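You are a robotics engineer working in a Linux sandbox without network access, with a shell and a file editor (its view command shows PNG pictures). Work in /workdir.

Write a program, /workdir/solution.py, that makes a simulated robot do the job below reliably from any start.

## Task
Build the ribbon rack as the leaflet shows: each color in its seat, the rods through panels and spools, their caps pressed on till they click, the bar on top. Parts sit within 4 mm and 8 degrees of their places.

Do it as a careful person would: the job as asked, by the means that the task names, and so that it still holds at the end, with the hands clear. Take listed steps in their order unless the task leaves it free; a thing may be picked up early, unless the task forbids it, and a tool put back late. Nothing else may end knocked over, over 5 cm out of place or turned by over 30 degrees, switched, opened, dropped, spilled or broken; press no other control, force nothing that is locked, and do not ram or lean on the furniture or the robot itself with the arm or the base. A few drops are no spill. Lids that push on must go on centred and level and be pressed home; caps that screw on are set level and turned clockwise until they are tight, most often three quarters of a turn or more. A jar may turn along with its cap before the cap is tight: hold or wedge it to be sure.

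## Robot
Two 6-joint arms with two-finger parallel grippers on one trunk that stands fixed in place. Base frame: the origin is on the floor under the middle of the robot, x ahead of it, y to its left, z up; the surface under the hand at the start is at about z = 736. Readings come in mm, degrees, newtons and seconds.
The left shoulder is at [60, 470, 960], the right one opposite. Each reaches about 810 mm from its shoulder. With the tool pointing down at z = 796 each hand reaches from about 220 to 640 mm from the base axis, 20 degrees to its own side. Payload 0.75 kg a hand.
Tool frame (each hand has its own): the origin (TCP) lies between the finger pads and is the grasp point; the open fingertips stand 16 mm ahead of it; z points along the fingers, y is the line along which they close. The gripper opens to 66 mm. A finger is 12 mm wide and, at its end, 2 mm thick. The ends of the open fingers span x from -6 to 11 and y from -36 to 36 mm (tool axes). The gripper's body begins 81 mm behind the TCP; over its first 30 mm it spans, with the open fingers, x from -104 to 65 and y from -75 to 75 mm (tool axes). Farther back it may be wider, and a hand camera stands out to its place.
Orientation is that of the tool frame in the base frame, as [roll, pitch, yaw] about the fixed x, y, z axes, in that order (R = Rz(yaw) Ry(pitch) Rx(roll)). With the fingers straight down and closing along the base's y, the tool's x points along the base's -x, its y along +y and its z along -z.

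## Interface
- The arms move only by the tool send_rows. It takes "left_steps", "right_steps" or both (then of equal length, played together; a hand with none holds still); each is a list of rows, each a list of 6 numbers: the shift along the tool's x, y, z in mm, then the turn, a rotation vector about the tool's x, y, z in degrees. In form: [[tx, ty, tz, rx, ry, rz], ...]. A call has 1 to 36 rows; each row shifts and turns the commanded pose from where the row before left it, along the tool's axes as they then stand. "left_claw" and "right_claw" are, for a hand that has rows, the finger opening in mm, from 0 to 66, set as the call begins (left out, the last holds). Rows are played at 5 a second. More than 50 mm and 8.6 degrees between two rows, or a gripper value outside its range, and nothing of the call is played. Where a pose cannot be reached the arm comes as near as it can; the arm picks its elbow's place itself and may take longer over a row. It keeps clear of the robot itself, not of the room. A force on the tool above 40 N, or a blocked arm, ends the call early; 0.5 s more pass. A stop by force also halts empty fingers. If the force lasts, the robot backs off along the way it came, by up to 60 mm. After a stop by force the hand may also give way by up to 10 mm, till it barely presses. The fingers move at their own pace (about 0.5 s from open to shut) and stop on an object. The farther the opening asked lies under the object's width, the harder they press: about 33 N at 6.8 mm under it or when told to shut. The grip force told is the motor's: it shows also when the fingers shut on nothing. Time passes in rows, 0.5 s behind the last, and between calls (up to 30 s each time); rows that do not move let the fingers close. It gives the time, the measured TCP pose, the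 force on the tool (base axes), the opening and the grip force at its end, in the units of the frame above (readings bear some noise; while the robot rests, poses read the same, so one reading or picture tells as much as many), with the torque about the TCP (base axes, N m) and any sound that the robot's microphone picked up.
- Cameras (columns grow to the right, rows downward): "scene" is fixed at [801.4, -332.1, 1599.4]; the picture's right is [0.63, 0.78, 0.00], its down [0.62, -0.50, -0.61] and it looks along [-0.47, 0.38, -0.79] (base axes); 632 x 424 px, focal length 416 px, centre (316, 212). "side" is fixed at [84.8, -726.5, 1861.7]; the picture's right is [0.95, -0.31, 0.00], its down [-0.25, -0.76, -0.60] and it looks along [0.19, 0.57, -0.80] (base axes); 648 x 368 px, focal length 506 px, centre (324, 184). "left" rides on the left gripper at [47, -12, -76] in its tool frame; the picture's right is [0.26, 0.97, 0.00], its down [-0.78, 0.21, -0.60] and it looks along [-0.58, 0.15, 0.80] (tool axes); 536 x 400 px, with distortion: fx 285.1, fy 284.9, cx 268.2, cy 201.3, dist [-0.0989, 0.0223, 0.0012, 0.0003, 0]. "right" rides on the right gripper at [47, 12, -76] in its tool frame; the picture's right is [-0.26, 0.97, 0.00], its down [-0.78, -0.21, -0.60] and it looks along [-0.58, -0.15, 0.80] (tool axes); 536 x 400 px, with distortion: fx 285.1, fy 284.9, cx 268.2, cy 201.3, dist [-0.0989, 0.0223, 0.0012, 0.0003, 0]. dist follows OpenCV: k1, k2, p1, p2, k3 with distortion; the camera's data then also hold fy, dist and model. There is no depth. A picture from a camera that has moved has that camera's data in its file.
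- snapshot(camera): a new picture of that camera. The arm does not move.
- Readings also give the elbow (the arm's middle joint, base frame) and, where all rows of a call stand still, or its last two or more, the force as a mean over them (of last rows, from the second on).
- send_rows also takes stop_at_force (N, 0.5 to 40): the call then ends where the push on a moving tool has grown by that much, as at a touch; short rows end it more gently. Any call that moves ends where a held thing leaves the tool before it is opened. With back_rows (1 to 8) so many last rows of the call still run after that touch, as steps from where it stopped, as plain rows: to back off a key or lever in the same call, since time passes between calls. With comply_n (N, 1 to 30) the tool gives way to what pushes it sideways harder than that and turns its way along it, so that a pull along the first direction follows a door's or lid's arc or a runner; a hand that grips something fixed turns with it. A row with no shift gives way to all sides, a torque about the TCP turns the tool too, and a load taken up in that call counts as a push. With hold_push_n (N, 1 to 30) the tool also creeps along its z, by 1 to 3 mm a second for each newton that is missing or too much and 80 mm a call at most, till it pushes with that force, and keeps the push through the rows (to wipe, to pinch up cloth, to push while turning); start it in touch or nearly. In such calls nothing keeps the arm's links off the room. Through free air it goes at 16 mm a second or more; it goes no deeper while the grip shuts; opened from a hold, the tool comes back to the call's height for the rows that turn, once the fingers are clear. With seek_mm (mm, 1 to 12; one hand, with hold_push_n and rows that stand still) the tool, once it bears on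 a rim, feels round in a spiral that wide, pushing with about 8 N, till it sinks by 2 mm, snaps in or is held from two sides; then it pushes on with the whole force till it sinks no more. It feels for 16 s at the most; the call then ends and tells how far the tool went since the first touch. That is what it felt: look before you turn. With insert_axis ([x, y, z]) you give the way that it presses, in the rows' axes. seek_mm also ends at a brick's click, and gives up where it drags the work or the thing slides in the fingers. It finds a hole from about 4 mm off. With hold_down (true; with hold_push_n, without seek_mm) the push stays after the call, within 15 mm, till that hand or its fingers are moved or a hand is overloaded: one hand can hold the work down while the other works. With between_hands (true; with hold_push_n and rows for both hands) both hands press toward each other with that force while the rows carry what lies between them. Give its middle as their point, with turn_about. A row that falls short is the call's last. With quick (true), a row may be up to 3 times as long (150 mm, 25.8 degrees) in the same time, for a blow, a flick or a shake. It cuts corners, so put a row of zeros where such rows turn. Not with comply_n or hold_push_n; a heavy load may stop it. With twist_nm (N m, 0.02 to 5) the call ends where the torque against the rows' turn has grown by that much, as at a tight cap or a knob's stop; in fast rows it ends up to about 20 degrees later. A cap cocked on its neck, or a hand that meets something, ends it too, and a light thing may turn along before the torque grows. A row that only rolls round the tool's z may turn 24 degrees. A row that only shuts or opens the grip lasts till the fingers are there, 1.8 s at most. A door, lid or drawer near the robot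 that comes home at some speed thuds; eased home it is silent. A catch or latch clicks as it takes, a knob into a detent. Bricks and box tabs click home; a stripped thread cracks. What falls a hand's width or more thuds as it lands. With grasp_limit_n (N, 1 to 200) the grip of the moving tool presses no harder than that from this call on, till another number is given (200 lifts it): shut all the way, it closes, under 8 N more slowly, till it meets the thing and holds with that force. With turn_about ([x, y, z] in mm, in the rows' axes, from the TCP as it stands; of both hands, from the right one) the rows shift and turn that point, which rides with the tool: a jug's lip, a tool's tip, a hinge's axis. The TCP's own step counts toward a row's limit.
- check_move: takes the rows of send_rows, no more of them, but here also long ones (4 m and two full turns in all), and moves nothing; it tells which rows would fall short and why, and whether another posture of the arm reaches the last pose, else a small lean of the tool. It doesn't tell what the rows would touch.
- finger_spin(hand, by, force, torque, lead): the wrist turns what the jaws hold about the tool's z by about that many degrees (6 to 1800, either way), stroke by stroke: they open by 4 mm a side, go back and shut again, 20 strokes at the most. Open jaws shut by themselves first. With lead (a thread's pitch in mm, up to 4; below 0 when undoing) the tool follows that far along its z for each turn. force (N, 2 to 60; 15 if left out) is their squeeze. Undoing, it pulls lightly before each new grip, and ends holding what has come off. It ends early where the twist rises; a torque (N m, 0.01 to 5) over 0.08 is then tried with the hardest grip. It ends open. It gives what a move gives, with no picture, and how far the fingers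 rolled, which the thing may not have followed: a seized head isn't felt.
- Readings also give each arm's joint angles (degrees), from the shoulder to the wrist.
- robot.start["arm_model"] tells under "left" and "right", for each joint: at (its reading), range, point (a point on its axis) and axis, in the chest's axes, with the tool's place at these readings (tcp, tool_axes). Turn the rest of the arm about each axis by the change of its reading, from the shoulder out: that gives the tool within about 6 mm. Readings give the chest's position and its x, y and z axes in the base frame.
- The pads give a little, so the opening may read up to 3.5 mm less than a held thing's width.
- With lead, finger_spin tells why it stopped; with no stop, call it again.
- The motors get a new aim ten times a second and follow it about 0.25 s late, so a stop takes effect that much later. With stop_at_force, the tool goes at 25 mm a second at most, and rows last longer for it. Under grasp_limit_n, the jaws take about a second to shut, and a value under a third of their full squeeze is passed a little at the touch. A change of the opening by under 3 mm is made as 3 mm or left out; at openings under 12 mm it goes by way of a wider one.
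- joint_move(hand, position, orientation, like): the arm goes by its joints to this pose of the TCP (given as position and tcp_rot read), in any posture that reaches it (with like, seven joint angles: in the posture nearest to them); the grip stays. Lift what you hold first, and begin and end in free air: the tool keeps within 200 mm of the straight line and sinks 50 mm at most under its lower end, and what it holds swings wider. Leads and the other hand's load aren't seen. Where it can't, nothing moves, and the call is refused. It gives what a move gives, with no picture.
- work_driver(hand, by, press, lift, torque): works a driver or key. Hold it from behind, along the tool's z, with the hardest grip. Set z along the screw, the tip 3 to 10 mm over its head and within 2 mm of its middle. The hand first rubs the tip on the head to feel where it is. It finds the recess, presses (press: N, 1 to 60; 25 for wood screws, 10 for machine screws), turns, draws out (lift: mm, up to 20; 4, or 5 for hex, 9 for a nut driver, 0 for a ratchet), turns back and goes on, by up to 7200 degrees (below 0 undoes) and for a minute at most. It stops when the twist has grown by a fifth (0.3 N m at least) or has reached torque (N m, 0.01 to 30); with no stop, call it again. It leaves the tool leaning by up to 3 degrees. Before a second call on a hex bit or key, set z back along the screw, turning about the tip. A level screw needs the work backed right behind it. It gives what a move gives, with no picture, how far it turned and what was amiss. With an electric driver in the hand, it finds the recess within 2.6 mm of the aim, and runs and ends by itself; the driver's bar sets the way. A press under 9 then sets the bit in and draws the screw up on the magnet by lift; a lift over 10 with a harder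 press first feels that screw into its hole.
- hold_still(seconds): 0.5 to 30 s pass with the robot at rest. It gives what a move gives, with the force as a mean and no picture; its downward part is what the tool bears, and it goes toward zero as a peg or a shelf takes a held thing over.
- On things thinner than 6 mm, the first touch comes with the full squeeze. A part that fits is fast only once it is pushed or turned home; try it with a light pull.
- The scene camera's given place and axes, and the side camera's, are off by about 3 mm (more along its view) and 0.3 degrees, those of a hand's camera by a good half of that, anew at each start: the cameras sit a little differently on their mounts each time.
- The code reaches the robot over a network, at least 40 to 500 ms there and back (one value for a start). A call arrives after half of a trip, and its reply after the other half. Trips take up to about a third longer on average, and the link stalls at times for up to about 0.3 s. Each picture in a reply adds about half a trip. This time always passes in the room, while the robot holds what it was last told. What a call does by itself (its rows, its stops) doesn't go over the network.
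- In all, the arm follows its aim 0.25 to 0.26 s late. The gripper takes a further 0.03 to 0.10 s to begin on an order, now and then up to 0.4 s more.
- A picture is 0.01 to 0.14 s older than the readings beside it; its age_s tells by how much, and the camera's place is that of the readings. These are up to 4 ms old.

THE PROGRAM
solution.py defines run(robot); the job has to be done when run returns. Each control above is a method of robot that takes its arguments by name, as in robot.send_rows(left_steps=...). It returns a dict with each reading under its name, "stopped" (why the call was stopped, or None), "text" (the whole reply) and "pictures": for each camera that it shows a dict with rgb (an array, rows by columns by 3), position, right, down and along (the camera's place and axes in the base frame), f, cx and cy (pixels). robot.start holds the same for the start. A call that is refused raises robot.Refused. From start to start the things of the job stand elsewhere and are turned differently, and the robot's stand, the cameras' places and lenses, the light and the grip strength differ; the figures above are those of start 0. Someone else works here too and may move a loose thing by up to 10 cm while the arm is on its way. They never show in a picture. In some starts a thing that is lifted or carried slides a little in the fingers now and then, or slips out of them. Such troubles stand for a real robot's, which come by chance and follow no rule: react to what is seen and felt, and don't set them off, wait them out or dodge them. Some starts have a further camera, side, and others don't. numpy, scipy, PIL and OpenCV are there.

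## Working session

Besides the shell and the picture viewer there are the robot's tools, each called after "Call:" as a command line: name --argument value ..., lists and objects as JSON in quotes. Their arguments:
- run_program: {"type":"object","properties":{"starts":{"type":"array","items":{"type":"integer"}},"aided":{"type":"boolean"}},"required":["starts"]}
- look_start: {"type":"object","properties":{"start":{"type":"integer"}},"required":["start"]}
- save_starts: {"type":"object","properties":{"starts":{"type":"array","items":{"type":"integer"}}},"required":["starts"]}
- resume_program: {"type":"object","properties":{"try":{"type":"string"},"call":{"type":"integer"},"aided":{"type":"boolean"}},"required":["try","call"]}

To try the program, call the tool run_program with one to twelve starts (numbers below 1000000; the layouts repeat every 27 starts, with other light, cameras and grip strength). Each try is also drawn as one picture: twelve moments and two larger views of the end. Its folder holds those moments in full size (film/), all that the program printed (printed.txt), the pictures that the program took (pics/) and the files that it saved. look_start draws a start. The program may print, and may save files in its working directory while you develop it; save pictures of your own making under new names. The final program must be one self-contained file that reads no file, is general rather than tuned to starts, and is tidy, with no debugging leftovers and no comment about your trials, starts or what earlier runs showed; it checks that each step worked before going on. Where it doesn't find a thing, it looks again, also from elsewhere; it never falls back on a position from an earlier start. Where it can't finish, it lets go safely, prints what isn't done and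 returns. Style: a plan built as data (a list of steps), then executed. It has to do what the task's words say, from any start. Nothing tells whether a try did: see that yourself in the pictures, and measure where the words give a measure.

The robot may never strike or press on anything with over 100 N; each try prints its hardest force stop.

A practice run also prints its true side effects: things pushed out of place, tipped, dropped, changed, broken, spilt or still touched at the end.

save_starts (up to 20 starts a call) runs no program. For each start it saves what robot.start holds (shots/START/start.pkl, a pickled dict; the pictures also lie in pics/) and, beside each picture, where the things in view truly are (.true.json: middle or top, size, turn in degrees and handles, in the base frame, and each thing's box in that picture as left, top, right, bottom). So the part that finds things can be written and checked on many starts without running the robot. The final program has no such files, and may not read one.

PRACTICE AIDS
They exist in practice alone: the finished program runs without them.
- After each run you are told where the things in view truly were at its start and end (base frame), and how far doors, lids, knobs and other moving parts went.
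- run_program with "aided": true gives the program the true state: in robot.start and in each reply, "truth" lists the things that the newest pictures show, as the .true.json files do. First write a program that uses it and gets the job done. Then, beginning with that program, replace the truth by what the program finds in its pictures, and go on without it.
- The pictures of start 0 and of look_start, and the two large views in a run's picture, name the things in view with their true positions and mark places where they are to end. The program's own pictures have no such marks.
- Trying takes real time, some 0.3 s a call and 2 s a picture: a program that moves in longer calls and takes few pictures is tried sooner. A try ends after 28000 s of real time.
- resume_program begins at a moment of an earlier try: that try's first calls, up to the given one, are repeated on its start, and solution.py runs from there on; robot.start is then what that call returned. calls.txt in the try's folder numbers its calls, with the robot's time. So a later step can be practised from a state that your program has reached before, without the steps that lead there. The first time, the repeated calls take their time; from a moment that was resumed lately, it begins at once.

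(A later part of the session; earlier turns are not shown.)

```bash
cd /workdir/runs; for s in 11; do echo == $s; grep -vE " SQ " 021_start$s/log.txt | awk '/STEP 14/{p=1} p' | cut -c1-230 | head -120; done
```

```text
== 11
[437] STEP 14 press_on ['first cap'] real 1267 t 783.50
[437] choice 1.41 right base [89.5 36.  41.4] lean 34.00
[438]   mv l [ 299.8  439.2 1060.3] dq [-13.98 -54.01  17.94 -45.88  34.4   92.85] short [-0.11 -0.05  0.15  0.05 -0.07  0.05] F [5.5, -1.0, 3.6] w 66.00
[439]   mv r [ 541.2 -286.5  830.6] dq [   1.56   70.75  -46.66   32.9   -10.52 -124.59] short [-0.12  0.02  0.27 -0.19 -0.58  0.01] F [2.6, 0.1, 3.1] w 65.80
[440]    pursue stand [0.71] 0.97 [-0.32  0.69  0.19  0.04 -0.01 -0.1 ]
[440]    pursue first cap [0.54] 1.00 [-0.02 -0.02  0.04  0.    0.01  0.01]
[441]   mv r [ 533.8 -267.7  793. ] dq [ 2.33  2.26  3.26  1.3  -6.13 -1.09] short [ 0.14 -0.42  0.7   0.1  -0.31 -0.29] F [1.6, 0.4, 2.8] w 30.70
[442]    pursue stand [0.62] 0.70 [ 0.13  0.19 -0.01  0.06 -0.04  0.04]
[443]   mv r [ 527.4 -258.   778.3] dq [ 1.2   0.76  1.55  0.75 -2.53 -0.81] short [ 0.02 -0.05 -0.02  0.04  0.05 -0.01] F [1.8, -0.8, 2.4] w 30.70
[443]   align [0.62 0.19 0.4 ] [0.62 0.19 0.4 ]
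[444] grasp first cap 21.60 33.00
[445]   mv r [ 526.8 -258.7  820.7] dq [ 0.   -4.78 -0.21 -0.85  4.1   2.95] short [ 0.04 -0.22 -0.08  0.06  0.05  0.15] F [4.0, 0.4, -5.5] w 21.60
[446]    pursue first cap [0.39 0.31] 0.94 [-1.77  0.05  1.92 -0.   -2.41 -0.32]
[446]    pursue stand [0.09 0.05] 0.65 [ 1.19 -0.5  -0.71 -0.02 -0.15 -0.8 ]
[446] TROUBLE the stand is not where it was
[448]   mv l [ 298.2  439.4 1118.7] dq [  0.07   1.06 -12.39  -0.01  11.33   0.01] short [-0.02 -0.12 -0.28  0.01  0.02 -0.19] F [-4.7, -0.5, -5.6] w 66.00
[450]   mv l [ 278.8  200.4 1062.2] dq [ 37.07  22.37 -10.62  11.15  -6.55  57.55] short [-0.1   0.46 -0.12  0.05  0.06  0.05] F [-4.3, 6.1, -2.9] w 66.00
[451] REPLY stopped in row 11 (right hand): the held thing left the tool; the commanded pose is now the measured one {} ['stopped in row 11 (right hand): the held thing left the tool; the commanded pose is now the measured one']
[451] TROUBLE a move was cut short: stopped in row 11 (right hand): the held thing left the tool; the commanded pose is now the measured one
[453]   mv l [ 287.4  208.  1119.2] dq [ -1.75   2.08 -13.84   0.26  11.88   0.52] short [ 0.    0.84 -1.36  0.14  0.29  0.02] F [-4.4, 4.7, -5.8] w 66.00
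[456]   mv r [ 441.7 -213.2 1000.1] dq [ -2.85  -0.04 -10.47  -0.46  10.76   1.6 ] short [-0.13 -0.33 -0.01  0.04 -0.1   0.2 ] F [-9.1, -4.5, -3.6] w 11.00
[458]   mv l [ 279.1  201.9 1061.9] dq [  1.61  -0.76  12.35  -0.04 -11.36  -0.46] short [ 0.18  0.52 -0.27 -0.11 -0.06  0.14] F [3.7, -4.4, 2.4] w 66.00
[460]   mv r [ 278.9 -200.3 1060.8] dq [ 20.57 -25.33  22.   -12.42  -0.98  97.75] short [-0.14  0.44 -0.34  0.08  0.31 -0.45] F [5.7, 4.0, 2.5] w 66.00
[464] search stand 0 [0.32 0.31 0.31 0.29 0.27 0.13] scene camera
[464] search first cap 0 [0.79 0.74 0.71 0.7  0.68 0.68] right camera
[465]   mv l [ 281.   280.4 1060.3] dq [ -3.86  -5.37   6.6  -10.59   5.74 -63.99] short [ 0.08 -0.08  0.15  0.17 -0.11  0.01] F [4.2, -5.5, 1.4] w 66.00
[466]   mv r [ 280.2 -281.7 1060.6] dq [ -4.18  -5.67   6.54 -10.62   6.33 -64.93] short [ 0.18  0.21 -0.21  0.04  0.07 -0.03] F [4.4, 3.5, 1.4] w 66.00
[470] search stand 1 [0.31 0.31 0.31 0.29 0.26 0.13] scene camera
[471]   mv l [ 281.6  361.4 1060.1] dq [-17.79  -9.32   9.71   4.7   -1.54  22.41] short [ 0.36 -0.26  0.29  0.14 -0.19  0.71] F [5.0, -2.9, 2.5] w 66.00
[472]   mv r [ 279.3 -359.8 1059.2] dq [-17.58  -8.74   9.17   4.52  -1.18  22.48] short [ 0.03  0.17 -0.3  -0.18  0.23  0.28] F [4.9, 2.7, 2.0] w 66.00
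[476] search stand 2 [0.31 0.26 0.13 0.13 0.08 0.02] side camera
[477]   mv l [ 302.6  451.3 1061.3] dq [-20.89  -6.37   5.06  -0.7   -6.75  29.14] short [ 0.42 -0.34  0.57 -0.09 -0.05  0.54] F [5.2, -1.7, 3.3] w 66.00
[478]   mv r [ 300.7 -450.5 1060.2] dq [-21.46  -6.06   4.47  -0.79  -6.49  28.46] short [ 0.07  0.05 -0.    0.03  0.17 -0.04] F [4.7, 1.3, 2.1] w 66.00
[482] search stand 3 [0.3  0.26 0.09 0.03 0.02 0.02] side camera
[483]   mv l [ 336.9  202.4 1060.3] dq [ 42.87  25.76 -27.47  -3.98  -1.04 -37.17] short [-0.12  0.78 -0.9   0.13  0.23  0.03] F [-5.3, 6.1, -3.3] w 66.00
[484]   mv r [ 341.1 -198.3 1058.8] dq [ 42.67  26.24 -28.1   -3.91  -0.91 -37.54] short [-0.02 -0.47  0.36 -0.09 -0.07  0.16] F [-5.8, -5.5, -4.2] w 66.00
[488] search stand 4 [0.31 0.31 0.3  0.27 0.26 0.19] right camera
[488] choice 2.47 right base [89.5 36.  41.4] lean 50.00
[489]   mv l [ 302.8  440.6 1060.8] dq [-36.86 -26.98  28.37   0.    -1.35  -6.5 ] short [ 0.4  -0.58  0.65 -0.13 -0.2   0.6 ] F [6.0, -2.2, 3.7] w 66.00
[490]   mv r [ 640.1 -232.3  808.7] dq [ -15.24   41.13   -8.76  -42.73  -60.97 -129.75] short [ 0.06  0.01 -0.56  0.18 -0.42 -0.05] F [-7.9, -4.4, 4.0] w 66.00
[491]    pursue first cap [0.5 0.5] 1.00 [ 0.35 -0.83  0.08  0.73  6.77  9.08]
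[491]    pursue first cap [0.59] 1.00 [-0.27 -0.12  0.13  0.23  0.04  0.16]
[492]   mv r [ 667.  -228.5  780.1] dq [ -1.65   5.93   1.41 -37.02 -11.9   38.64] short [-0.28  0.41 -0.1   0.28  0.1  -0.06] F [-7.5, -3.2, 4.0] w 31.00
[493]    pursue first cap [0.48 0.48] 1.00 [-0.5  -0.26 -0.28 -0.92 -0.37  0.39]
[494]   mv r [ 682.1 -230.1  769.6] dq [-0.91  4.2  -5.59  5.9  -0.01 -5.14] short [-0.02  0.59 -0.24 -0.01  0.25  0.36] F [-9.5, -3.8, 7.9] w 31.00
[494]   align [4.12 2.09 2.86] [ 4.12 -2.09 -2.86]
[495]   mv r [ 684.3 -229.7  770.2] dq [-0.02  0.57 -0.23 -0.    0.27  0.34] short [-0.06  0.21  0.56 -0.5  -0.13  0.74] F [-10.7, -4.1, 12.8] w 31.00
[495]   align [5.99 2.65 1.56] [ 5.99 -2.65 -1.56]
[496]   mv r [ 683.8 -230.3  770.1] dq [-0.06  0.21  0.57 -0.5  -0.13  0.73] short [-0.05  0.33  0.3  -0.1  -0.12  0.43] F [-11.9, -4.7, 13.9] w 31.00
[496]   align [5.6  2.01 1.97] [ 5.6  -2.01 -1.97]
[497]   mv r [ 682.9 -230.6  770. ] dq [-0.05  0.33  0.3  -0.1  -0.12  0.43] short [-0.    0.51 -0.19  1.1   0.17 -0.77] F [-14.3, -6.4, 17.4] w 31.00
[497]   align [5.04 1.72 2.52] [ 5.04 -1.72 -2.52]
[498]   mv r [ 683.3 -231.5  769.5] dq [-0.    0.5  -0.19  1.1   0.18 -0.77] short [ 0.01  0.38  0.13 -0.2  -0.19  0.53] F [-15.2, -6.2, 18.4] w 31.00
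[498]   align [4.94 0.71 1.96] [ 4.94 -0.71 -1.96]
[499]   mv r [ 682.2 -231.5  768.9] dq [ 0.01  0.38  0.13 -0.2  -0.19  0.52] short [-0.02  0.47 -0.08 -0.49 -0.21  0.82] F [-16.4, -6.6, 21.2] w 31.00
[499]   align [3.75 0.56 2.4 ] [ 3.75 -0.56 -2.4 ]
[500] grasp first cap 20.40 33.20
[501] TROUBLE something holds the right hand up
[503]   mv l [ 306.6  440.7 1120. ] dq [ -0.03   1.13 -12.47   0.    11.34  -0.01] short [ 0.15 -0.42  0.19 -0.04  0.54  0.19] F [-4.5, -0.5, -5.2] w 66.00
[504] choice 1.32 right base [89.5 36.  41.4] lean 50.00
[505]   mv l [519.4 198.5 847.6] dq [ 12.29  58.07 -17.98  40.11 -44.31 -89.67] short [ 0.18  0.45 -1.2  -0.4  -0.21 -0.17] F [1.9, -0.5, 2.9] w 66.00
[506]    pursue base [0.69] 0.81 [ 0.41  0.38  0.23  0.2  -0.29  0.02]
[506]    pursue first cap [0.14 0.06] 0.62 [0. 0. 0. 0. 0. 0.]
[506]    pursue first rod [0.72] 0.59 [-0.07 -0.13 -0.03  0.01 -0.    0.02]
[507]   mv l [525. 171. 817.] dq [ 2.67  5.36 -2.74  1.66 -4.18 -1.19] short [-0.09  0.29 -0.08 -0.37  0.34  0.11] F [-8.8, 4.5, 2.2] w 40.10
[508]    pursue base [0.77] 0.56 [ 0.55 -0.08  0.2   0.18 -0.24  0.  ]
[508]    pursue first cap [0.09 0.01] 0.58 [0. 0. 0. 0. 0. 0.]
[509]   mv l [523.1 162.  798. ] dq [ 1.07  2.41 -0.91  0.47 -1.43 -0.24] short [-0.08 -0.01 -0.28 -0.2   0.44  0.36] F [-7.6, 4.0, 3.1] w 40.10
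[509]   align [0.45 0.26 1.31] [ 0.45 -0.26  1.31]
[510]   mv l [522.6 161.3 798.9] dq [-0.08 -0.01 -0.3  -0.24  0.46  0.4 ] short [-0.17  0.09 -0.29 -0.14  0.37  0.2 ] F [-7.6, 3.1, 2.5] w 40.10
[510]   align [0.51 0.95 0.97] [-0.51 -0.95  0.97]
[511] grasp first rod 20.20 33.20
[512] TROUBLE something holds the right hand up
[514]   mv l [522.2 191.8 846.4] dq [-3.69 -7.17  2.94 -2.32  5.25  0.64] short [-0.26 -0.35  0.2  -0.33 -0.2  -0.16] F [9.1, -3.3, -3.9] w 31.20
[515] choice 1.32 right base [89.5 36.  41.4] lean 50.00
[516]   mv l [523.2 197.2 846. ] dq [-0.41 -0.28 -0.08 -0.25  0.23  0.06] short [-0.01 -0.07 -0.38  0.05  0.32  0.06] F [1.3, -1.2, 2.6] w 66.00
[517]    pursue base [0.74] 0.78 [-0.59 -0.05  0.08  0.14 -0.11  0.03]
[517]    pursue first cap [0.] 0.00 [0. 0. 0. 0. 0. 0.]
[517]    pursue first rod [0.81] 0.60 [ 0.04 -0.07 -0.03  0.01 -0.    0.01]
[518]   mv l [524.7 172.5 813.8] dq [ 2.5   4.79 -1.96  1.9  -3.52 -0.79] short [-0.   -0.06  0.06 -0.01  0.27  0.21] F [-7.5, 3.0, 1.9] w 40.10
[519]    pursue base [0.86] 0.55 [ 0.92  0.26  0.04  0.19 -0.14  0.07]
[519]    pursue first cap [0.] 0.00 [0. 0. 0. 0. 0. 0.]
[520]   mv l [524.  161.5 799.2] dq [ 1.19  2.14 -0.92  0.81 -1.51 -0.04] short [-0.13 -0.05  0.21  0.32  0.12 -0.24] F [-8.0, 4.3, 3.1] w 40.10
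[520]   align [0.72 0.59 0.33] [-0.72  0.59  0.33]
[521] grasp first rod 20.40 32.50
[522] TROUBLE something holds the right hand up
[524]   mv l [524.5 193.6 849. ] dq [-3.66 -7.2   3.   -2.29  5.22  0.62] short [-0.18  0.09 -0.02  0.31 -0.09 -0.08] F [9.0, -3.5, -3.4] w 31.20
[525] choice 1.32 right base [89.5 36.  41.4] lean 50.00
[526]   mv l [524.4 197.8 848.5] dq [-0.26 -0.    0.14  0.31  0.12 -0.05] short [ 0.11  0.03  0.03  0.31 -0.11 -0.25] F [2.2, -0.4, 1.2] w 66.00
[527]    pursue base [0.72] 0.77 [-0.5  -0.02  0.41  0.06 -0.01 -0.07]
[527]    pursue first cap [0.] 0.00 [0. 0. 0. 0. 0. 0.]
[527]    pursue first rod [0.63] 0.59 [ 0.04  0.06 -0.02 -0.01 -0.   -0.01]
[528]   mv l [524.8 172.2 813.6] dq [ 2.62  5.03 -1.94  1.96 -3.63 -0.89] short [-0.03 -0.23  0.48  0.37 -0.19 -0.49] F [-7.7, 3.6, 1.6] w 40.10
[529]    pursue base [0.77] 0.55 [ 0.41 -0.1  -0.27  0.01 -0.08  0.03]
[529]    pursue first cap [0.] 0.00 [0. 0. 0. 0. 0. 0.]
[530]   mv l [523.7 162.4 799.2] dq [ 1.1   2.01 -0.55  1.14 -1.8  -0.64] short [ 0.01  0.1  -0.17 -0.06  0.26  0.16] F [-7.2, 3.2, 2.8] w 40.10
[530]   align [0.02 0.37 0.25] [ 0.02  0.37 -0.25]
[531] grasp first rod 20.40 33.10
[532] TROUBLE something holds the right hand up
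[534]   mv l [524.1 194.3 849.5] dq [-3.68 -7.21  3.02 -2.32  5.21  0.63] short [-0.1   0.16 -0.12 -0.32 -0.05  0.13] F [9.6, -3.3, -3.5] w 31.40
[535] choice 1.32 right base [89.5 36.  41.4] lean 50.00
[536]   mv l [523.7 198.1 846.6] dq [-0.11  0.29 -0.29 -0.24  0.41  0.31] short [ 0.26 -0.12 -0.26 -0.33 -0.06  0.31] F [-3.3, 1.0, 1.8] w 66.00
[537]    pursue base [0.71] 0.78 [ 0.26  1.15  1.3   0.14 -0.24  0.13]
[537]    pursue first cap [0.] 0.00 [0. 0. 0. 0. 0. 0.]
[537]    pursue first rod [0.76] 0.59 [ 0.05  0.04 -0.03 -0.   -0.   -0.01]
[538]   mv l [526.1 171.1 816.9] dq [ 2.75  4.77 -2.06  1.58 -3.87 -0.4 ] short [-0.08  0.21  0.19 -0.04  0.34  0.2 ] F [-1.8, 0.5, 2.8] w 40.10
[539]    pursue base [0.72] 0.56 [-0.28 -1.05 -1.1   0.01  0.06 -0.19]
[539]    pursue first cap [0.] 0.00 [0. 0. 0. 0. 0. 0.]
[540]   mv l [521.9 162.6 798. ] dq [ 1.06  2.54 -0.91  0.53 -1.08 -0.01] short [ 0.06 -0.01 -0.25 -0.26 -0.19 -0.01] F [-8.1, 2.3, 2.7] w 40.10
[540]   align [1.17 1.54 0.58] [ 1.17 -1.54  0.58]
[541]   mv l [521.9 163.3 798.2] dq [ 0.07 -0.01 -0.26 -0.29 -0.18  0.04] short [ 0.13 -0.01 -0.18 -0.1  -0.4  -0.06] F [-7.7, 3.0, 3.3] w 40.10
[541]   align [1.67 1.5  0.  ] [ 1.67 -1.5   0.  ]
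[542]   mv l [522.4 162.6 799.5] dq [ 0.13 -0.01 -0.18 -0.1  -0.39 -0.06] short [ 0.01  0.2  -0.3  -0.   -0.01  0.14] F [-7.7, 4.2, 2.6] w 40.10
[542]   align [0.33 1.05 0.62] [ 0.33 -1.05 -0.62]
[543] grasp first rod 20.40 33.10
[544] TROUBLE something holds the right hand up
[546]   mv l [525.8 196.4 848.9] dq [-3.7  -7.13  2.87 -2.33  5.28  0.66] short [ 0.09 -0.17  0.38  0.08 -0.13 -0.34] F [9.4, -3.9, -2.8] w 31.40
[547] Traceback (most recent call last):
  File "solution.py", line 1673, in run
    b.carry_out(action, *details)
```

```bash
cd /workdir/dev; cat lk.py; cat src/60_sight.py; export OMP_NUM_THREADS=1 OPENBLAS_NUM_THREADS=1; python lk.py 021_start11 442 446 446r 440
```

```text
"""lk.py run n1 n2 ... : overlay after refit (suffix p = prior)"""
from lib import *
import zlib,os
def rundir(r): return glob.glob(f'/workdir/runs/{r}*')[0]
def load(r,n):
    c,d,wv,tr=pickle.loads(zlib.decompress(open(rundir(r)+'/looks/%04d.pkl'%n,'rb').read()))
    d['rgb']=cv2.imdecode(d['rgb'],1);w=World();vars(w).update(wv)
    if 'printer' not in w.slot: w.slot['printer']=np.arange(6)+len(w.covariance);w.covariance=np.pad(w.covariance,(0,6))
    return c,Sight(c,Picture(d)),w,tr
def numbers(r): return sorted(int(f[:4]) for f in os.listdir(rundir(r)+'/looks'))
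def relook(c,S,w,focus='base'):
    b=Builder.__new__(Builder);b.world=w;b.snapshot=lambda c:S;b.look(c,focus);return b
if __name__=='__main__':
    r=sys.argv[1];N=numbers(r);ims=[];A=sys.argv[2:];sc=2 if len(A)==1 else 1.5 if len(A)<=2 else 1 if len(A)<=6 else .8
    for a in A:
        n=min(N,key=lambda k:abs(k-int(a.rstrip('pr'))));c,S,w,tr=load(r,n)
        if a[-1] not in 'pr': relook(c,S,w)
        im=draw(S,w,s=sc,names=[c] if a[-1]=='r' else None);cv2.putText(im,str(n),(5,20),0,.6,(255,255,0),2);ims.append(im)
    montage(ims,'a',min(len(A),3 if len(A)<=6 else 4))
# ---------------------------------------------------------------------------------------------------
# Seeing

WORK_AREA = np.array([[170, -750], [760, 1000]])
TONES = np.array([[1, 1, 1], [1, 0, -1], [-1, 2, -1]]) / [[3], [2], [4]]  # brightness and two kinds of hue


def in_work_area(points):
    return np.all((points[..., :2] > WORK_AREA[0]) & (points[..., :2] < WORK_AREA[1]), -1)


def grid(low, high, step):
    return np.stack(np.meshgrid(np.arange(low[0], high[0], step), np.arange(low[1], high[1], step)), -1)


def fair_shares(stuffs):
    """Weights for samples that give small patches of a colour a say."""
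    weights = np.bincount(stuffs)[stuffs] ** -0.5
    return weights / weights.sum()


def surface_samples(pieces, random):
    """Points, normals and stuffs on (shape, pose) pieces that stand on the table, and on the table round them."""
    corners = np.vstack([apply(pose, shape.corners) for shape, pose in pieces])
    middle, size = (corners.min(0) + corners.max(0)) / 2, np.linalg.norm(np.ptp(corners, axis=0)) / 2 + 20
    rays = unit(np.insert(grid((-size, -size), (size, size), 2.5), 2, 3000, axis=-1))
    flat, found = rays.reshape(-1, 3), []
    for slant, side in ((45, 45), (45, 135), (45, 225), (45, 315), (0, 0)):
        eye = shift(*middle) @ turn(Z, side * DEG) @ turn(X, np.pi - slant * DEG) @ shift(z=-3000)
        depth, owner, stuff, normal = cast([(shape, inverse(eye) @ pose) for shape, pose in pieces], flat)
        depth[owner < 0] = eye[2, 3] / flat[owner < 0, 2]
        samples = np.c_[apply(eye, flat * depth[:, None]), normal @ eye[:3, :3].T + np.outer(owner < 0, Z), stuff]
        found.append(samples[(owner >= 0) & np.isin(stuff, PAINTED)])
    away = cv2.distanceTransform((owner < 0).reshape(rays.shape[:2]).astype(np.uint8), cv2.DIST_L2, 3).ravel()
    found, around = np.vstack(found), samples[(away > 2) & (away < 6)]
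    chosen = np.vstack([random.choice(found, 130, p=fair_shares(found[:, 6].astype(int))), random.choice(around, 50)])
    return chosen[:, :3], chosen[:, 3:6], chosen[:, 6].astype(int)


class Sight:
    """Compares one picture with a world, and corrects the world by it."""

    def __init__(self, camera, picture):
        self.frame, self.picture = f"{camera} camera", picture
        self.random = np.random.default_rng(0)
        self.likeness = None

    def _scene(self, world):
        names = [*HANDS, *world.things()]
        to_camera = inverse(world.pose(self.frame))
        return names, [(world.shape(name), to_camera @ world.pose(name)) for name in names]

    def _outline(self, world, wanted):
        """The outline of the wanted things, which of them each point belongs to, and the points' weights."""
        names, scene = self._scene(world)
        numbers = [names.index(name) for name in wanted]
        outline = Outline(self.picture, scene, numbers, spacing=3)
        member = np.argmax(outline.owner[:, None] == numbers, 1)
        weight = np.where(outline.bold, 0.15, 0.05)
        return outline, member, weight / np.maximum(1, np.bincount(member, weight, len(wanted)) / 25)[member]

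    def _window(self, world, names, margin=0):
        """The corners of the part of the picture that those things lie in."""
        pixels = np.vstack([self.picture.project(apply(world.pose(name, self.frame), world.shape(name).corners))
                            for name in names])
        return np.clip([pixels.min(0) - margin, pixels.max(0) + margin], 0, self.picture.size - 1)

    def fit(self, world, wanted):
        """Lays the wanted things' outlines on the picture's edges."""
        wanted = [name for name in wanted if np.ptp(self._window(world, [name]), axis=0).min() > 2]
        if not wanted:
            return
        own = world.slopes(self.frame)
        to_camera = adjoint(inverse(world.pose(self.frame)))
        motions = np.array([to_camera @ (world.slopes(name) - own) for name in wanted])
        modes = world.modes(np.vstack(motions * np.repeat([1, 100], 3)[:, None]))
        motions, step, information = motions @ modes, np.zeros(modes.shape[1]), None
        for attempt in range(4):
            outline, member, weight = self._outline(world, wanted)
            if len(member) < 12:
                break
            slopes = np.einsum("ni,nij->nj", outline.slopes(), motions[member])
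            spread = np.percentile(np.linalg.norm(slopes, axis=1), 80) if attempt == 0 else 1.5
            offsets, worth = outline.search(int(np.clip(3 * spread, 5, 60)))
            offsets += (slopes @ step)[:, None]
            if spread > 2:
                better, information, _ = best_step(slopes, offsets, worth, weight, self.random)
            else:
                better, information, _ = settle(slopes, offsets, worth, weight, step, spread + 0.5)
            world.correct(modes @ (better - step))
            moved, step = np.abs(slopes @ (better - step)).max(), better
            if moved < 1.5:
                break
        if information is not None:
            world.learn(modes, information)

    def edge_match(self, world, wanted):
        """How much of the things' outer outline the picture bears out (0 to 1), and how much is in view."""
        outline, _, weight = self._outline(world, wanted)
        if not outline.outer.any():
            return 0.0, 0.0
        offsets, worth = outline.search(4)
        matched = np.sum(worth * np.exp(-0.5 * (offsets / 1.1) ** 2), 1) / np.where(outline.bold, 0.7, 0.4)
        return np.average(np.minimum(matched, 1), weights=weight * outline.outer), outline.share_in_view

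    def _on_level(self, world, pixels, height):
        """Where rays through the pixels meet the level of that height, in the table's frame."""
        eye = world.pose(self.frame, "table")
        rays = self.picture.rays(pixels) @ eye[:3, :3].T
        return eye[:3, 3] + rays * (eye[2, 3] - height) / np.maximum(-rays[..., 2:], 1e-3)

    def _table_colour(self, world):
        """The middle colour of what is bright and not a known thing, in the work area or next to such things."""
        pixels = grid((0, 0), self.picture.size, 8)
        owner = cast(self._scene(world)[1], self.picture.rays(pixels.reshape(-1, 2)))[1].reshape(pixels.shape[:2])
        beside = cv2.dilate((owner >= len(HANDS)).astype(np.uint8), np.ones((7, 7))) > 0
        region = (beside if beside.sum() > 300 else in_work_area(self._on_level(world, pixels, 0))) & (owner < 0)
        seen = self.picture.colours(pixels)[region | ~region.any()]
        return np.median(seen[seen[:, 2] >= 0.65 * np.percentile(seen[:, 2], 90)], 0) + 1

    def _likeness(self, world):
        """For each stuff, a map from 0 to 1 of how much each pixel looks like it."""
        if self.likeness is None:
            relative = self.picture.rgb / self._table_colour(world)
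            tones = (np.log(relative * TABLE_LEVEL + DARK_LEVEL) @ TONES.T).astype(np.float32)
            costs = []
            for stuff, tone in zip(STUFFS, LOG_COLOURS @ TONES.T):
                hue = np.linalg.norm(tone[1:])
                spread = np.array([0.25 if stuff == "table" else 0.4, 0.04 + 0.22 * hue, 0.025 + 0.08 * hue])
                costs.append((tones - tone.astype(np.float32)) ** 2 @ (0.5 / spread ** 2) + np.log(spread.prod()))
            self.likeness = np.exp(np.minimum(np.min(costs, 0), -1.0) - costs).astype(np.float32)
            pale = [STUFFS.index(stuff) for stuff in ("table", "paper", "white")]
            self.likeness[pale[:2]] = np.maximum(self.likeness[pale[:2]], 0.9 * self.likeness[pale].max(0))
        return self.likeness

    def colour_match(self, world, wanted):
        """How well the things' colours are where they should be, and how bare the table is round them (0 to 1)."""
        names, scene = self._scene(world)
        low, high = self._window(world, wanted, margin=10).astype(int)
        stride = 1 + int(np.sqrt(np.prod(high - low)) / 70)
        pixels = grid(low, high + 1, stride)
        _, owner, stuff, _ = cast(scene, self.picture.rays(pixels.reshape(-1, 2)))
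        likeness = self._likeness(world)[stuff, pixels[..., 1].ravel(), pixels[..., 0].ravel()]
        own = np.isin(owner, [names.index(name) for name in wanted])
        away = cv2.distanceTransform((~own).reshape(pixels.shape[:2]).astype(np.uint8), cv2.DIST_L2, 3).ravel()
        own &= np.isin(stuff, PAINTED)
        around = (owner < 0) & (away > 2.5 / stride) & (away < 6 / stride + 1)
        return (likeness[own] @ fair_shares(stuff[own]) if own.any() else 0.0,
                likeness[around].mean() if around.any() else 1.0)

    def likely_places(self, world, pieces):
        """Up to three poses on the table at which pieces that are not yet in the world may stand."""
        points, normals, stuffs = surface_samples(pieces, self.random)
        inside = stuffs != TABLE
        pixels = grid((0, 0), self.picture.size, 3)
        taken = cast(self._scene(world)[1], self.picture.rays(pixels.reshape(-1, 2)))[1].reshape(pixels.shape[:2]) >= 0
        likeness, eye = self._likeness(world), world.pose(self.frame, "table")

        def scores(places):
            turns = Rotation.from_rotvec(places[:, 2:] * Z).as_matrix().transpose(0, 2, 1)
            at = points @ turns + (places * (1, 1, 0))[:, None]
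            facing = np.maximum(np.sum(normals @ turns * unit(eye[:3, 3] - at[:, :1]), -1), 1e-3)
            seen = self.picture.project(apply(inverse(eye), at))
            column, row = np.clip(seen + 0.5, 0, self.picture.size - 1).astype(int).transpose(2, 0, 1)
            good = np.where(self.picture.shows(seen) & ~taken[row // 3, column // 3],
                            likeness[stuffs, row, column], np.where(inside, 0.2, 0.7))
            return (np.average(good[:, inside], 1, facing[:, inside]) * (0.1 + 0.9 * good[:, ~inside].mean(1) ** 2)
                    * in_work_area(places))

        def turned_round(places):
            across = points[:, 0].min() + points[:, 0].max()
            return places + np.c_[across * np.cos(places[:, 2]), across * np.sin(places[:, 2]), [np.pi] * len(places)]

        seeds = []
        for sample in np.flatnonzero(inside)[:24]:
            spots = self._on_level(world, pixels, points[sample, 2])
            worth = likeness[stuffs[sample], ::3, ::3] ** 2 * (in_work_area(spots) & ~taken) + 1e-9
            spots = self.random.choice(spots.reshape(-1, 3), 300, p=worth.ravel() / worth.sum())
            turns = Rotation.from_rotvec(self.random.uniform(-np.pi, np.pi, (300, 1)) * Z)
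            seeds.append(np.c_[(spots - turns.apply(points[sample]))[:, :2], turns.as_rotvec()[:, 2]])
        places, lever = np.vstack(seeds), np.array([1, 1, np.abs(points[:, :2]).max()])
        values = scores(places)
        for count, scatter in ((400, 14), (300, 10), (200, 8), (100, 6), (100, 4), (60, 3)):
            places = places[np.argsort(-values)[:count]]
            places[count // 2:] = turned_round(places[:count // 2])
            tries = places + np.insert(self.random.normal(0, scatter, (9, count, 3)), 0, 0, axis=0) / lever
            tried = scores(tries.reshape(-1, 3)).reshape(10, count)
            places, values = tries[tried.argmax(0), np.arange(count)], tried.max(0)
        best = []
        while len(best) < 3 and values.max() > 0.15:
            place = places[values.argmax()]
            best.append(shift(*place[:2]) @ turn(Z, place[2]))
            values[(np.linalg.norm((places - place)[:, :2], axis=1) < 35) & (np.cos(places[:, 2] - place[2]) > 0.8)] = 0
        return best

    def guesses(self, world, name, resting):
        """Copies of the world that have the thing on the table, each with how well the picture bears it out."""
        pieces = [(SHAPES[name], resting)] + [(SHAPES[part], resting @ world.local[part])
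                                              for part in SHAPES if world.parent.get(part) == name]
        for place in self.likely_places(world, pieces):
            guess = world.copy()
            guess.put(name, "table", place @ resting, play(0, 0))
            guess.loosen(name, play((80, 80, 0), (0, 0, 20)), inverse(resting))
            guess.tie(name, self.frame, guess.pose(name, self.frame), play(12, 8))
            self.fit(guess, guess.things(name))
            edges, in_view = self.edge_match(guess, guess.things(name))
            colours, bare = self.colour_match(guess, guess.things(name))
            yield edges * colours * bare ** 2 * in_view, guess


   pursue base [0.73] 0.5907701711491442 [ 0.24  0.06 -0.74  0.03 -0.09  0.01]
   pursue first cap [0.39 0.31] 0.9448275862068966 [-1.77  0.05  1.92 -0.   -2.41 -0.32]
   pursue base [0.74] 0.4854004047412547 [ 0.05 -0.41  0.1   0.01  0.02  0.05]
   pursue base [0.79] 0.995988892317186 [ 0.39  0.8   0.53 -0.05  0.11 -0.14]
```

View /workdir/v/a.png

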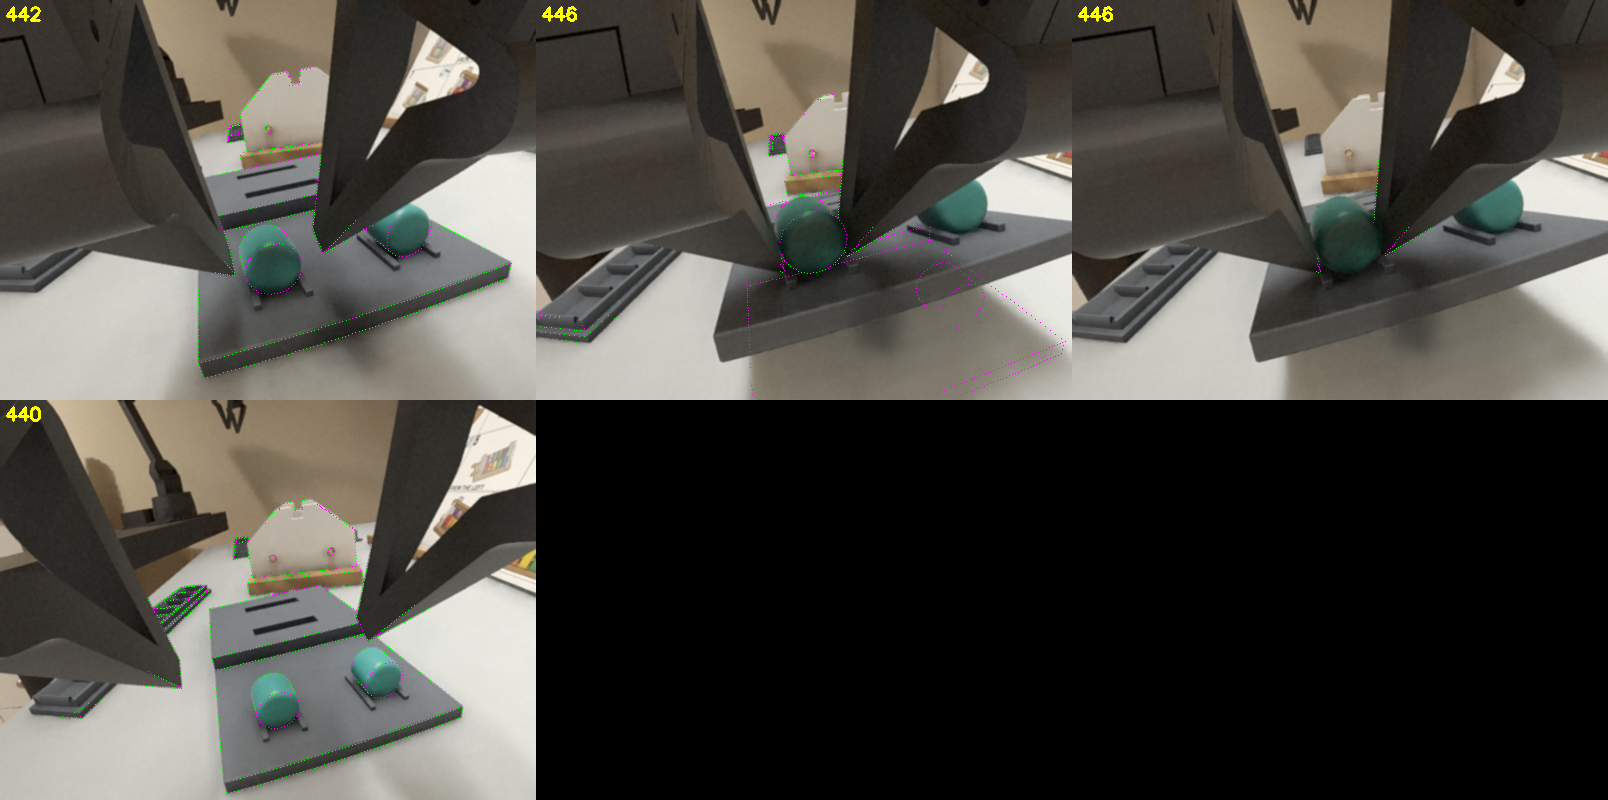

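```bash
cd /workdir/runs; for s in 2; do echo == $s; grep -vE " SQ " 021_start$s/log.txt | awk '/STEP 14/{p=1} p' | sed -E 's/dq \[[^]]*\] //' | cut -c1-200 | grep -v "pursue base" | head -130; done
```

```text
== 2
[498] STEP 14 press_on ['first cap'] real 1465 t 809.10
[498] choice 1.32 right base [89.5 36.  41.4] lean 34.00
[499]   mv l [ 299.1  440.5 1061.9] short [ 0.06  0.11  0.27  0.16 -0.26  0.39] F [4.1, -1.2, 2.5] w 66.00
[500]   mv r [ 554.3 -362.6  827.7] short [ 0.29  0.21 -0.51 -0.5   0.35  0.53] F [0.7, 0.1, 2.6] w 65.70
[501]    pursue stand [0.64] 0.84 [ 2.19 -0.27 -2.47  0.16 -0.31  0.02]
[501]    pursue first cap [0.51] 1.00 [-0.02 -0.01  0.   -0.    0.01  0.03]
[502]   mv r [ 556.1 -338.1  793.4] short [ 0.03 -0.19  0.57  0.36 -0.51 -0.39] F [-4.8, -0.8, 2.9] w 30.90
[503]    pursue stand [0.62] 0.62 [ 0.41 -0.38 -0.31  0.02  0.05  0.07]
[504]   mv r [ 554.9 -326.2  777.9] short [-0.18 -0.06  0.11  0.25 -0.21 -0.3 ] F [-6.6, -0.9, 2.7] w 30.90
[504]   align [0.74 1.02 0.93] [-0.74  1.02  0.93]
[505]   mv r [ 555.3 -326.7  778.2] short [-0.16  0.08 -0.04  0.28  0.05 -0.09] F [-7.5, -2.3, 2.5] w 30.90
[505]   align [0.53 0.57 0.35] [-0.53  0.57  0.35]
[506] grasp first cap 21.00 32.90
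[507]   mv r [ 557.  -326.1  822.5] short [ 0.01 -0.27  0.3   0.16 -0.2  -0.03] F [-0.2, -0.5, -4.2] w 21.00
[508]    pursue first cap [0.41 0.33] 0.97 [ 0.2   0.03 -0.1   0.   -1.27 -0.11]
[508]    pursue stand [0.83] 0.50 [ 0.22  0.13 -0.16  0.1  -0.01  0.13]
[508] in hand [ 0.2   0.03 -0.11  0.   -1.26 -0.11]
[509]   mv l [536.2  99.7 845.8] short [-0.21  0.07 -0.49 -0.28  0.4   0.14] F [1.1, -0.1, 2.7] w 66.00
[510]    pursue first cap [0.24 0.16] 0.22 [0. 0. 0. 0. 0. 0.]
[510]    pursue first rod [0.72] 0.47 [ 0.01 -0.08 -0.01  0.01 -0.    0.02]
[511]   mv l [545.7  80.1 813.5] short [ 0.18  0.15 -0.04  0.36 -0.04 -0.53] F [-8.0, 4.9, 1.9] w 39.90
[512]    pursue first cap [0.] 0.00 [0. 0. 0. 0. 0. 0.]
[513]   mv l [547.2  69.1 798.2] short [ 0.09  0.09 -0.1   0.08  0.05 -0.3 ] F [-8.2, 7.6, 3.0] w 39.90
[513]   align [0.77 0.74 0.69] [ 0.77  0.74 -0.69]
[514] grasp first rod 20.40 33.30
[515]   mv r [ 566.8 -159.9  811.6] short [-0.21  0.   -0.21 -0.14  0.1  -0.21] F [-1.7, 0.3, 2.9] w 21.00
[516]    pursue first cap [0.71] 1.00 [-0.93  0.2  -0.39  0.   -1.29 -0.21]
[517]   mv r [ 567.2 -143.8  801.5] short [ 0.32  0.11 -0.13 -0.04 -0.06  0.17] F [-8.3, -4.5, 2.5] w 21.00
[518]    pursue first cap [0.56] 1.00 [-0.03 -0.01  0.05 -0.   -0.35  0.01]
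[519]   mv r [ 565.7 -136.3  800.6] short [ 0.09 -0.06 -0.04 -0.2   0.11  0.14] F [-8.5, -5.1, 2.3] w 21.00
[519]   align [0.57 0.55 0.49] [ 0.57  0.55 -0.49]
[520]   mv r [ 565.1 -127.6  800.8] short [ 0.15 -0.01 -0.05 -0.07  0.04 -0.03] F [-8.4, -5.0, 1.4] w 21.00
[521]    pursue first cap [0.36 0.43] 1.00 [-0.46  0.21 -0.7  -0.   -6.28 -0.38]
[521]  stage 4 [ 5.48  0.97 -0.51] [-0.06 -6.46 -1.05]
[522] squeeze (0 6) left [-93.62  35.23  50.66] [-0.04 -0.01 -0.01 -0.29  0.3  -0.4 ] [-0.4, 2.8, -1.2] 20.70
[522] squeeze (0 6) right [100.83  36.43  53.37] [ 0.36  0.13 -0.32 -0.72  0.29  0.56] [-0.1, -2.6, 1.5] 21.00
[523] squeeze (6 12) left [-92.54  35.31  52.32] [-0.04  0.06  0.07 -0.69  0.26 -0.1 ] [-7.8, 10.8, -0.1] 20.40
[523] squeeze (6 12) right [100.95  36.64  53.67] [ 0.42  0.12 -0.31 -0.91  0.21  0.26] [-3.2, -7.6, 0.7] 21.00
[524] squeeze (12 18) left [-92.94  35.95  52.74] [ 0.12  0.04  0.08 -1.19  0.17 -0.1 ] [-6.0, 12.4, -1.3] 20.40
[524] squeeze (12 18) right [100.87  37.69  55.5 ] [ 0.56  0.15 -0.28 -1.6   0.13  0.46] [6.1, -7.1, -0.7] 21.00
[525] squeeze (18 24) left [-92.56  36.21  53.29] [ 0.17  0.03  0.09 -1.59  0.19  0.  ] [-7.5, 13.7, -0.8] 20.40
[525] squeeze (18 24) right [101.02  37.09  55.84] [ 0.66  0.13 -0.31 -1.9  -0.18  0.36] [-5.9, -14.2, -0.5] 21.00
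[526] REPLY None {'heard': 'snap'} ['heard: snap']
[526] squeeze (24 30) left [-89.5   38.68  58.21] [ 0.28  0.05  0.6  -2.79  0.3   0.2 ] [-5.7, 15.0, -1.3] 20.40
[526] squeeze (24 30) right [102.91  39.75  58.16] [ 1.03  0.14 -0.15 -2.57 -0.31  0.36] [-8.6, -17.6, 0.7] 21.00
[527] squeeze (30 0) left [-91.28  36.67  53.66] [-0.16  0.02  0.41 -0.3   0.47  0.1 ] [0.9, -1.4, 0.6] 20.40
[527] squeeze (30 0) right [100.55  36.54  53.73] [ 0.3   0.15 -0.19 -0.49  0.23  0.46] [0.8, 1.1, -0.2] 21.00
[529]   mv l [539.4  97.  849.6] short [-0.21 -0.05 -0.06  0.14  0.37 -0.34] F [9.2, -6.2, -3.0] w 31.50
[532]   mv r [ 565.4 -166.7  846.3] short [ 0.   -0.08  0.4  -0.18 -0.33  0.23] F [10.0, 5.0, -3.6] w 31.80
[534]    pursue first cap [0.28 0.27] 1.00 [-0.05 -0.21  0.    0.    0.26 -0.2 ]
[534] seated first cap [-0.05 -0.21 -0.02] 0.33 (0.28 1.00) (0.95 1.00)
[534] STEP 15 press_on ['second cap'] real 1618 t 870.90
[534] choice 1.37 right base [ 89.5 -36.   41.4] lean 34.00
[535]   mv l [ 300.2  439.4 1059.7] short [-0.19 -0.09  0.07  0.12  0.11 -0.26] F [4.4, -1.2, 2.6] w 66.00
[536]   mv r [ 495.2 -360.4  824.4] short [ 0.18  0.03 -0.58 -0.03  0.5   0.2 ] F [0.0, 0.4, 3.4] w 66.00
[537]    pursue stand [0.71] 0.95 [ 1.35  0.15 -1.49 -0.01 -0.3  -0.03]
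[537]    pursue second cap [0.52] 1.00 [-0.01 -0.    0.02 -0.    0.01  0.  ]
[538]   mv r [ 498.5 -333.9  794.4] short [ 0.02  0.08  0.12 -0.16 -0.33 -0.08] F [-4.5, -0.6, 2.4] w 30.90
[539]    pursue stand [0.64] 0.73 [ 0.37 -0.33  0.29 -0.04  0.    0.01]
[540]   mv r [ 498.5 -324.3  777.2] short [-0.08 -0.02 -0.12 -0.02  0.28  0.  ] F [-5.3, -1.6, 3.4] w 30.90
[540]   align [0.46 0.19 0.74] [0.46 0.19 0.74]
[541] grasp second cap 21.00 33.20
[542]   mv r [ 500.7 -324.   822.7] short [ 0.01 -0.05  0.14 -0.12  0.09  0.04] F [0.2, -0.4, -4.2] w 21.00
[543]    pursue second cap [0.27 0.2 ] 0.98 [-0.62 -0.06  1.09  0.   -1.44 -0.64]
[543]    pursue stand [0.86] 0.60 [ 0.06  0.4   0.02  0.05  0.02 -0.23]
[543] in hand [-0.62 -0.06  1.08  0.   -1.44 -0.64]
[544]   mv l [482.8  92.9 848.2] short [-0.08 -0.12  0.31  0.05 -0.38  0.22] F [0.7, -0.8, 3.4] w 66.00
[545]    pursue second cap [0.56] 0.93 [-0.03 -0.16 -0.1   0.    0.15 -0.  ]
[545]    pursue second rod [0.79] 0.58 [-0.05 -0.01 -0.03  0.   -0.    0.  ]
[546]   mv l [483.1  71.9 814.2] short [ 0.13  0.14 -0.08 -0.05  0.19 -0.18] F [-6.8, 4.6, 1.6] w 39.90
[547]    pursue second cap [0.34 0.42] 0.45 [-0.14 -0.57 -1.9  -0.    1.57  1.55]
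[548]   mv l [481.   61.3 797.4] short [-0.   -0.05 -0.01  0.17  0.04 -0.21] F [-6.2, 5.3, 3.1] w 39.90
[548]   align [0.89 0.09 0.44] [0.89 0.09 0.44]
[549] grasp second rod 20.40 32.90
[550]   mv r [ 498.4 -171.6  810.9] short [-0.08  0.05 -0.74 -0.21  0.17  0.25] F [-6.1, -1.4, 1.3] w 21.00
[551]    pursue second cap [0.59] 0.97 [-2.3   1.04  0.52  0.01  2.78  0.39]
[552]   mv r [ 501.6 -150.7  803.2] short [ 0.09 -0.16  0.59  0.08 -0.27 -0.19] F [-7.7, -4.4, 2.7] w 21.00
[553]    pursue second cap [0.45 0.38] 0.97 [-0.2  -0.02 -0.07  0.    0.34 -0.1 ]
[554]   mv r [ 498.4 -145.7  800.9] short [ 0.02  0.01 -0.32 -0.22  0.24  0.41] F [-5.6, -3.6, 0.9] w 21.00
[554]   align [0.2  0.79 1.2 ] [ 0.2  -0.79 -1.2 ]
[555]   mv r [ 498.7 -146.9  801.6] short [ 0.09  0.1  -0.26  0.1   0.02  0.31] F [-7.2, -4.2, 2.1] w 21.00
[555]   align [1.48 0.67 0.58] [ 1.48 -0.67 -0.58]
[556]   mv r [ 499.  -137.   803.1] short [ 0.07  0.11  0.06  0.26 -0.11 -0.05] F [-7.7, -4.8, 0.9] w 21.00
[557]    pursue second cap [0.33 0.3 ] 0.97 [ 0.08  0.11 -0.03  0.   -0.07  0.29]
[557]  stage 4 [4.62 0.43 0.77] [ 0.19 -0.18 -0.16]
[558] squeeze (0 6) left [-96.62 -31.79  50.29] [ 0.27 -0.01  0.1  -0.3  -0.3  -0.1 ] [-9.2, 9.9, 1.1] 20.40
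[558] squeeze (0 6) right [101.31 -32.91  55.78] [ 0.43  0.14  0.06  0.03 -0.09 -0.09] [-5.8, -8.6, 2.1] 21.00
[559] squeeze (6 12) left [-96.78 -30.99  51.41] [ 0.47  0.01  0.11 -0.87 -0.46 -0.  ] [-10.3, 13.8, 0.9] 20.40
[559] squeeze (6 12) right [101.23 -30.94  56.21] [ 0.67  0.08 -0.01 -0.86  0.26 -0.19] [4.8, -6.3, 0.3] 21.00
[560] squeeze (12 18) left [-95.02 -30.01  52.6 ] [ 0.46  0.01  0.14 -1.52 -0.08  0.4 ] [0.8, 8.7, -0.5] 20.40
[560] squeeze (12 18) right [102.85 -29.89  58.58] [ 1.09  0.12  0.19 -1.46 -0.35  0.11] [-5.2, -14.0, -0.4] 21.00
[561] squeeze (18 24) left [-95.01 -29.63  52.95] [ 0.55  0.01  0.11 -1.89 -0.09  0.5 ] [-10.0, 18.2, -0.2] 20.40
[561] squeeze (18 24) right [102.9  -28.57  59.91] [ 1.27  0.1   0.32 -1.97 -0.42  0.31] [-3.8, -16.9, -0.7] 21.00
[562] squeeze (24 30) left [-86.56 -31.24  58.29] [ 0.03  0.04  0.58 -3.39  0.28  0.4 ] [-3.6, 13.0, -1.0] 20.40
[562] squeeze (24 30) right [ 86.02 -31.01  65.29] [ 0.02  0.11  0.61 -4.38  0.26  0.51] [-2.5, -12.3, -0.3] 20.10
[563] squeeze (30 36) left [-85.64 -31.05  58.79] [-0.01  0.03  0.63 -3.61  0.41  0.2 ] [-9.4, 18.6, -1.2] 20.40
[563] squeeze (30 36) right [ 85.56 -30.65  65.8 ] [ 0.04  0.09  0.68 -4.57  0.25  0.41] [-0.1, -14.7, 1.4] 20.10
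[564] squeeze (36 0) left [-89.98 -32.67  53.98] [-0.3   0.06  0.51 -0.71  0.29  0.2 ] [2.1, -1.9, 1.5] 20.40
[564] squeeze (36 0) right [ 92.75 -34.71  59.68] [-0.45  0.33  0.44 -0.16  0.   -0.29] [1.5, 0.6, 0.8] 19.50
[566]   mv l [483.8  92.4 849.6] short [ 0.18  0.07 -0.06 -0.07 -0.31  0.06] F [8.5, -5.4, -3.1] w 31.50
[569]   mv r [ 505.2 -156.4  858.6] short [-0.23  0.18 -0.01 -0.03  0.32  0.08] F [8.3, 4.8, -3.5] w 30.60
[571]    pursue second cap [ 0.01 -0.02] 1.00 [-0.08  0.17  0.09 -0.    0.01 -0.01]
[571] TROUBLE the second cap is not where it was
[573]   mv l [484.8 127.4 899.5] short [-0.08  0.16 -0.28 -0.11  0.28  0.19] F [7.6, -5.4, -2.3] w 66.00
[576]   mv r [ 510.9 -188.   909.3] short [ 0.03 -0.2   0.17 -0.07 -0.39 -0.01] F [-0.2, 1.1, -3.8] w 65.40
[578]   mv l [ 280.9  199.9 1060.4] short [ 0.15  0.04  0.   -0.01  0.21  0.35] F [6.2, -3.8, 1.9] w 66.00
[579]   mv r [ 279.7 -200.5 1060.1] short [-0.05  0.13 -0.04  0.31  0.07 -0.13] F [5.1, 4.6, 1.7] w 65.40
[583] search second cap 0 [0.23 0.21 0.21 0.2  0.2  0.2 ] right camera
[584]   mv l [ 279.9  281.1 1060.4] short [ 0.05  0.01  0.11  0.16 -0.55 -0.52] F [4.6, -3.8, 0.7] w 66.00
[585]   mv r [ 280.  -280.3 1060.8] short [ 0.07 -0.08  0.12  0.02 -0.07 -0.25] F [4.0, 5.1, 2.1] w 65.40
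[589] search second cap 1 [0.25 0.22 0.2  0.2  0.17 0.14] right camera
[590]   mv l [ 280.6  359.4 1059.8] short [ 0.03 -0.05  0.05 -0.25  0.18 -0.02] F [5.4, -1.8, 2.2] w 66.00
[591]   mv r [ 280.4 -360.8 1060.1] short [ 0.15  0.13 -0.11  0.08  0.12  0.56] F [3.8, 2.3, 2.7] w 65.40
[595] search second cap 2 [0.11 0.09 0.05 0.03 0.02 0.02] scene camera
[596]   mv l [ 300.2  450.  1060.4] short [-0.21 -0.    0.15  0.15 -0.08  0.28] F [4.2, -0.6, 1.8] w 66.00
[597]   mv r [ 299.1 -451.3 1059.9] short [ 0.16  0.26 -0.25  0.07  0.03  0.01] F [5.0, 1.0, 2.6] w 65.40
[601] search second cap 3 [0. 0. 0. 0. 0. 0.] scene camera
[602]   mv l [ 340.5  199.7 1057.5] short [-0.08 -0.21 -0.16  0.15  0.2  -0.12] F [-4.4, 4.7, -2.9] w 66.00
[603]   mv r [ 340.  -197.7 1059.7] short [-0.26 -0.2   0.26  0.02 -0.09 -0.14] F [-5.5, -4.7, -3.6] w 65.40
[607] search second cap 4 [0.22 0.2  0.18 0.18 0.17 0.17] right camera
[608]   mv l [ 400.   331.1 1059.4] short [ 0.1  -0.07 -0.    0.06 -0.15  0.09] F [6.5, -4.5, 2.2] w 66.00
[609]   mv r [ 400.6 -329.7 1060.6] short [ 0.19 -0.16  0.29 -0.24 -0.17  0.14] F [7.0, 3.3, 2.1] w 65.40
[613] search second cap 5 [0.24 0.24 0.24 0.24 0.21 0.19] right camera
[614]   mv l [ 329.6  559.8 1059.1] short [-0.03  0.11 -0.12 -0.01  0.16  0.  ] F [4.9, 1.3, 2.0] w 66.00
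[615]   mv r [ 330.2 -559.4 1060.5] short [-0.31 -0.11  0.26  0.2  -0.31 -0.3 ] F [6.1, -1.6, 2.5] w 65.40
[619] search second cap 6 [0. 0. 0. 0. 0. 0.] scene camera
[620]   mv l [ 439.7  379.6 1060.7] short [ 0.05 -0.14  0.37 -0.25 -0.38 -0.04] F [-7.7, 1.8, -2.9] w 66.00
[621]   mv r [ 440.5 -380.7 1059. ] short [ 0.12 -0.36  0.3   0.02 -0.24  0.16] F [-6.9, -1.5, -2.8] w 65.40
[625] search second cap 7 [0.15 0.05 0.05 0.04 0.03 0.02] scene camera
[625] TROUBLE cannot find the second cap
```

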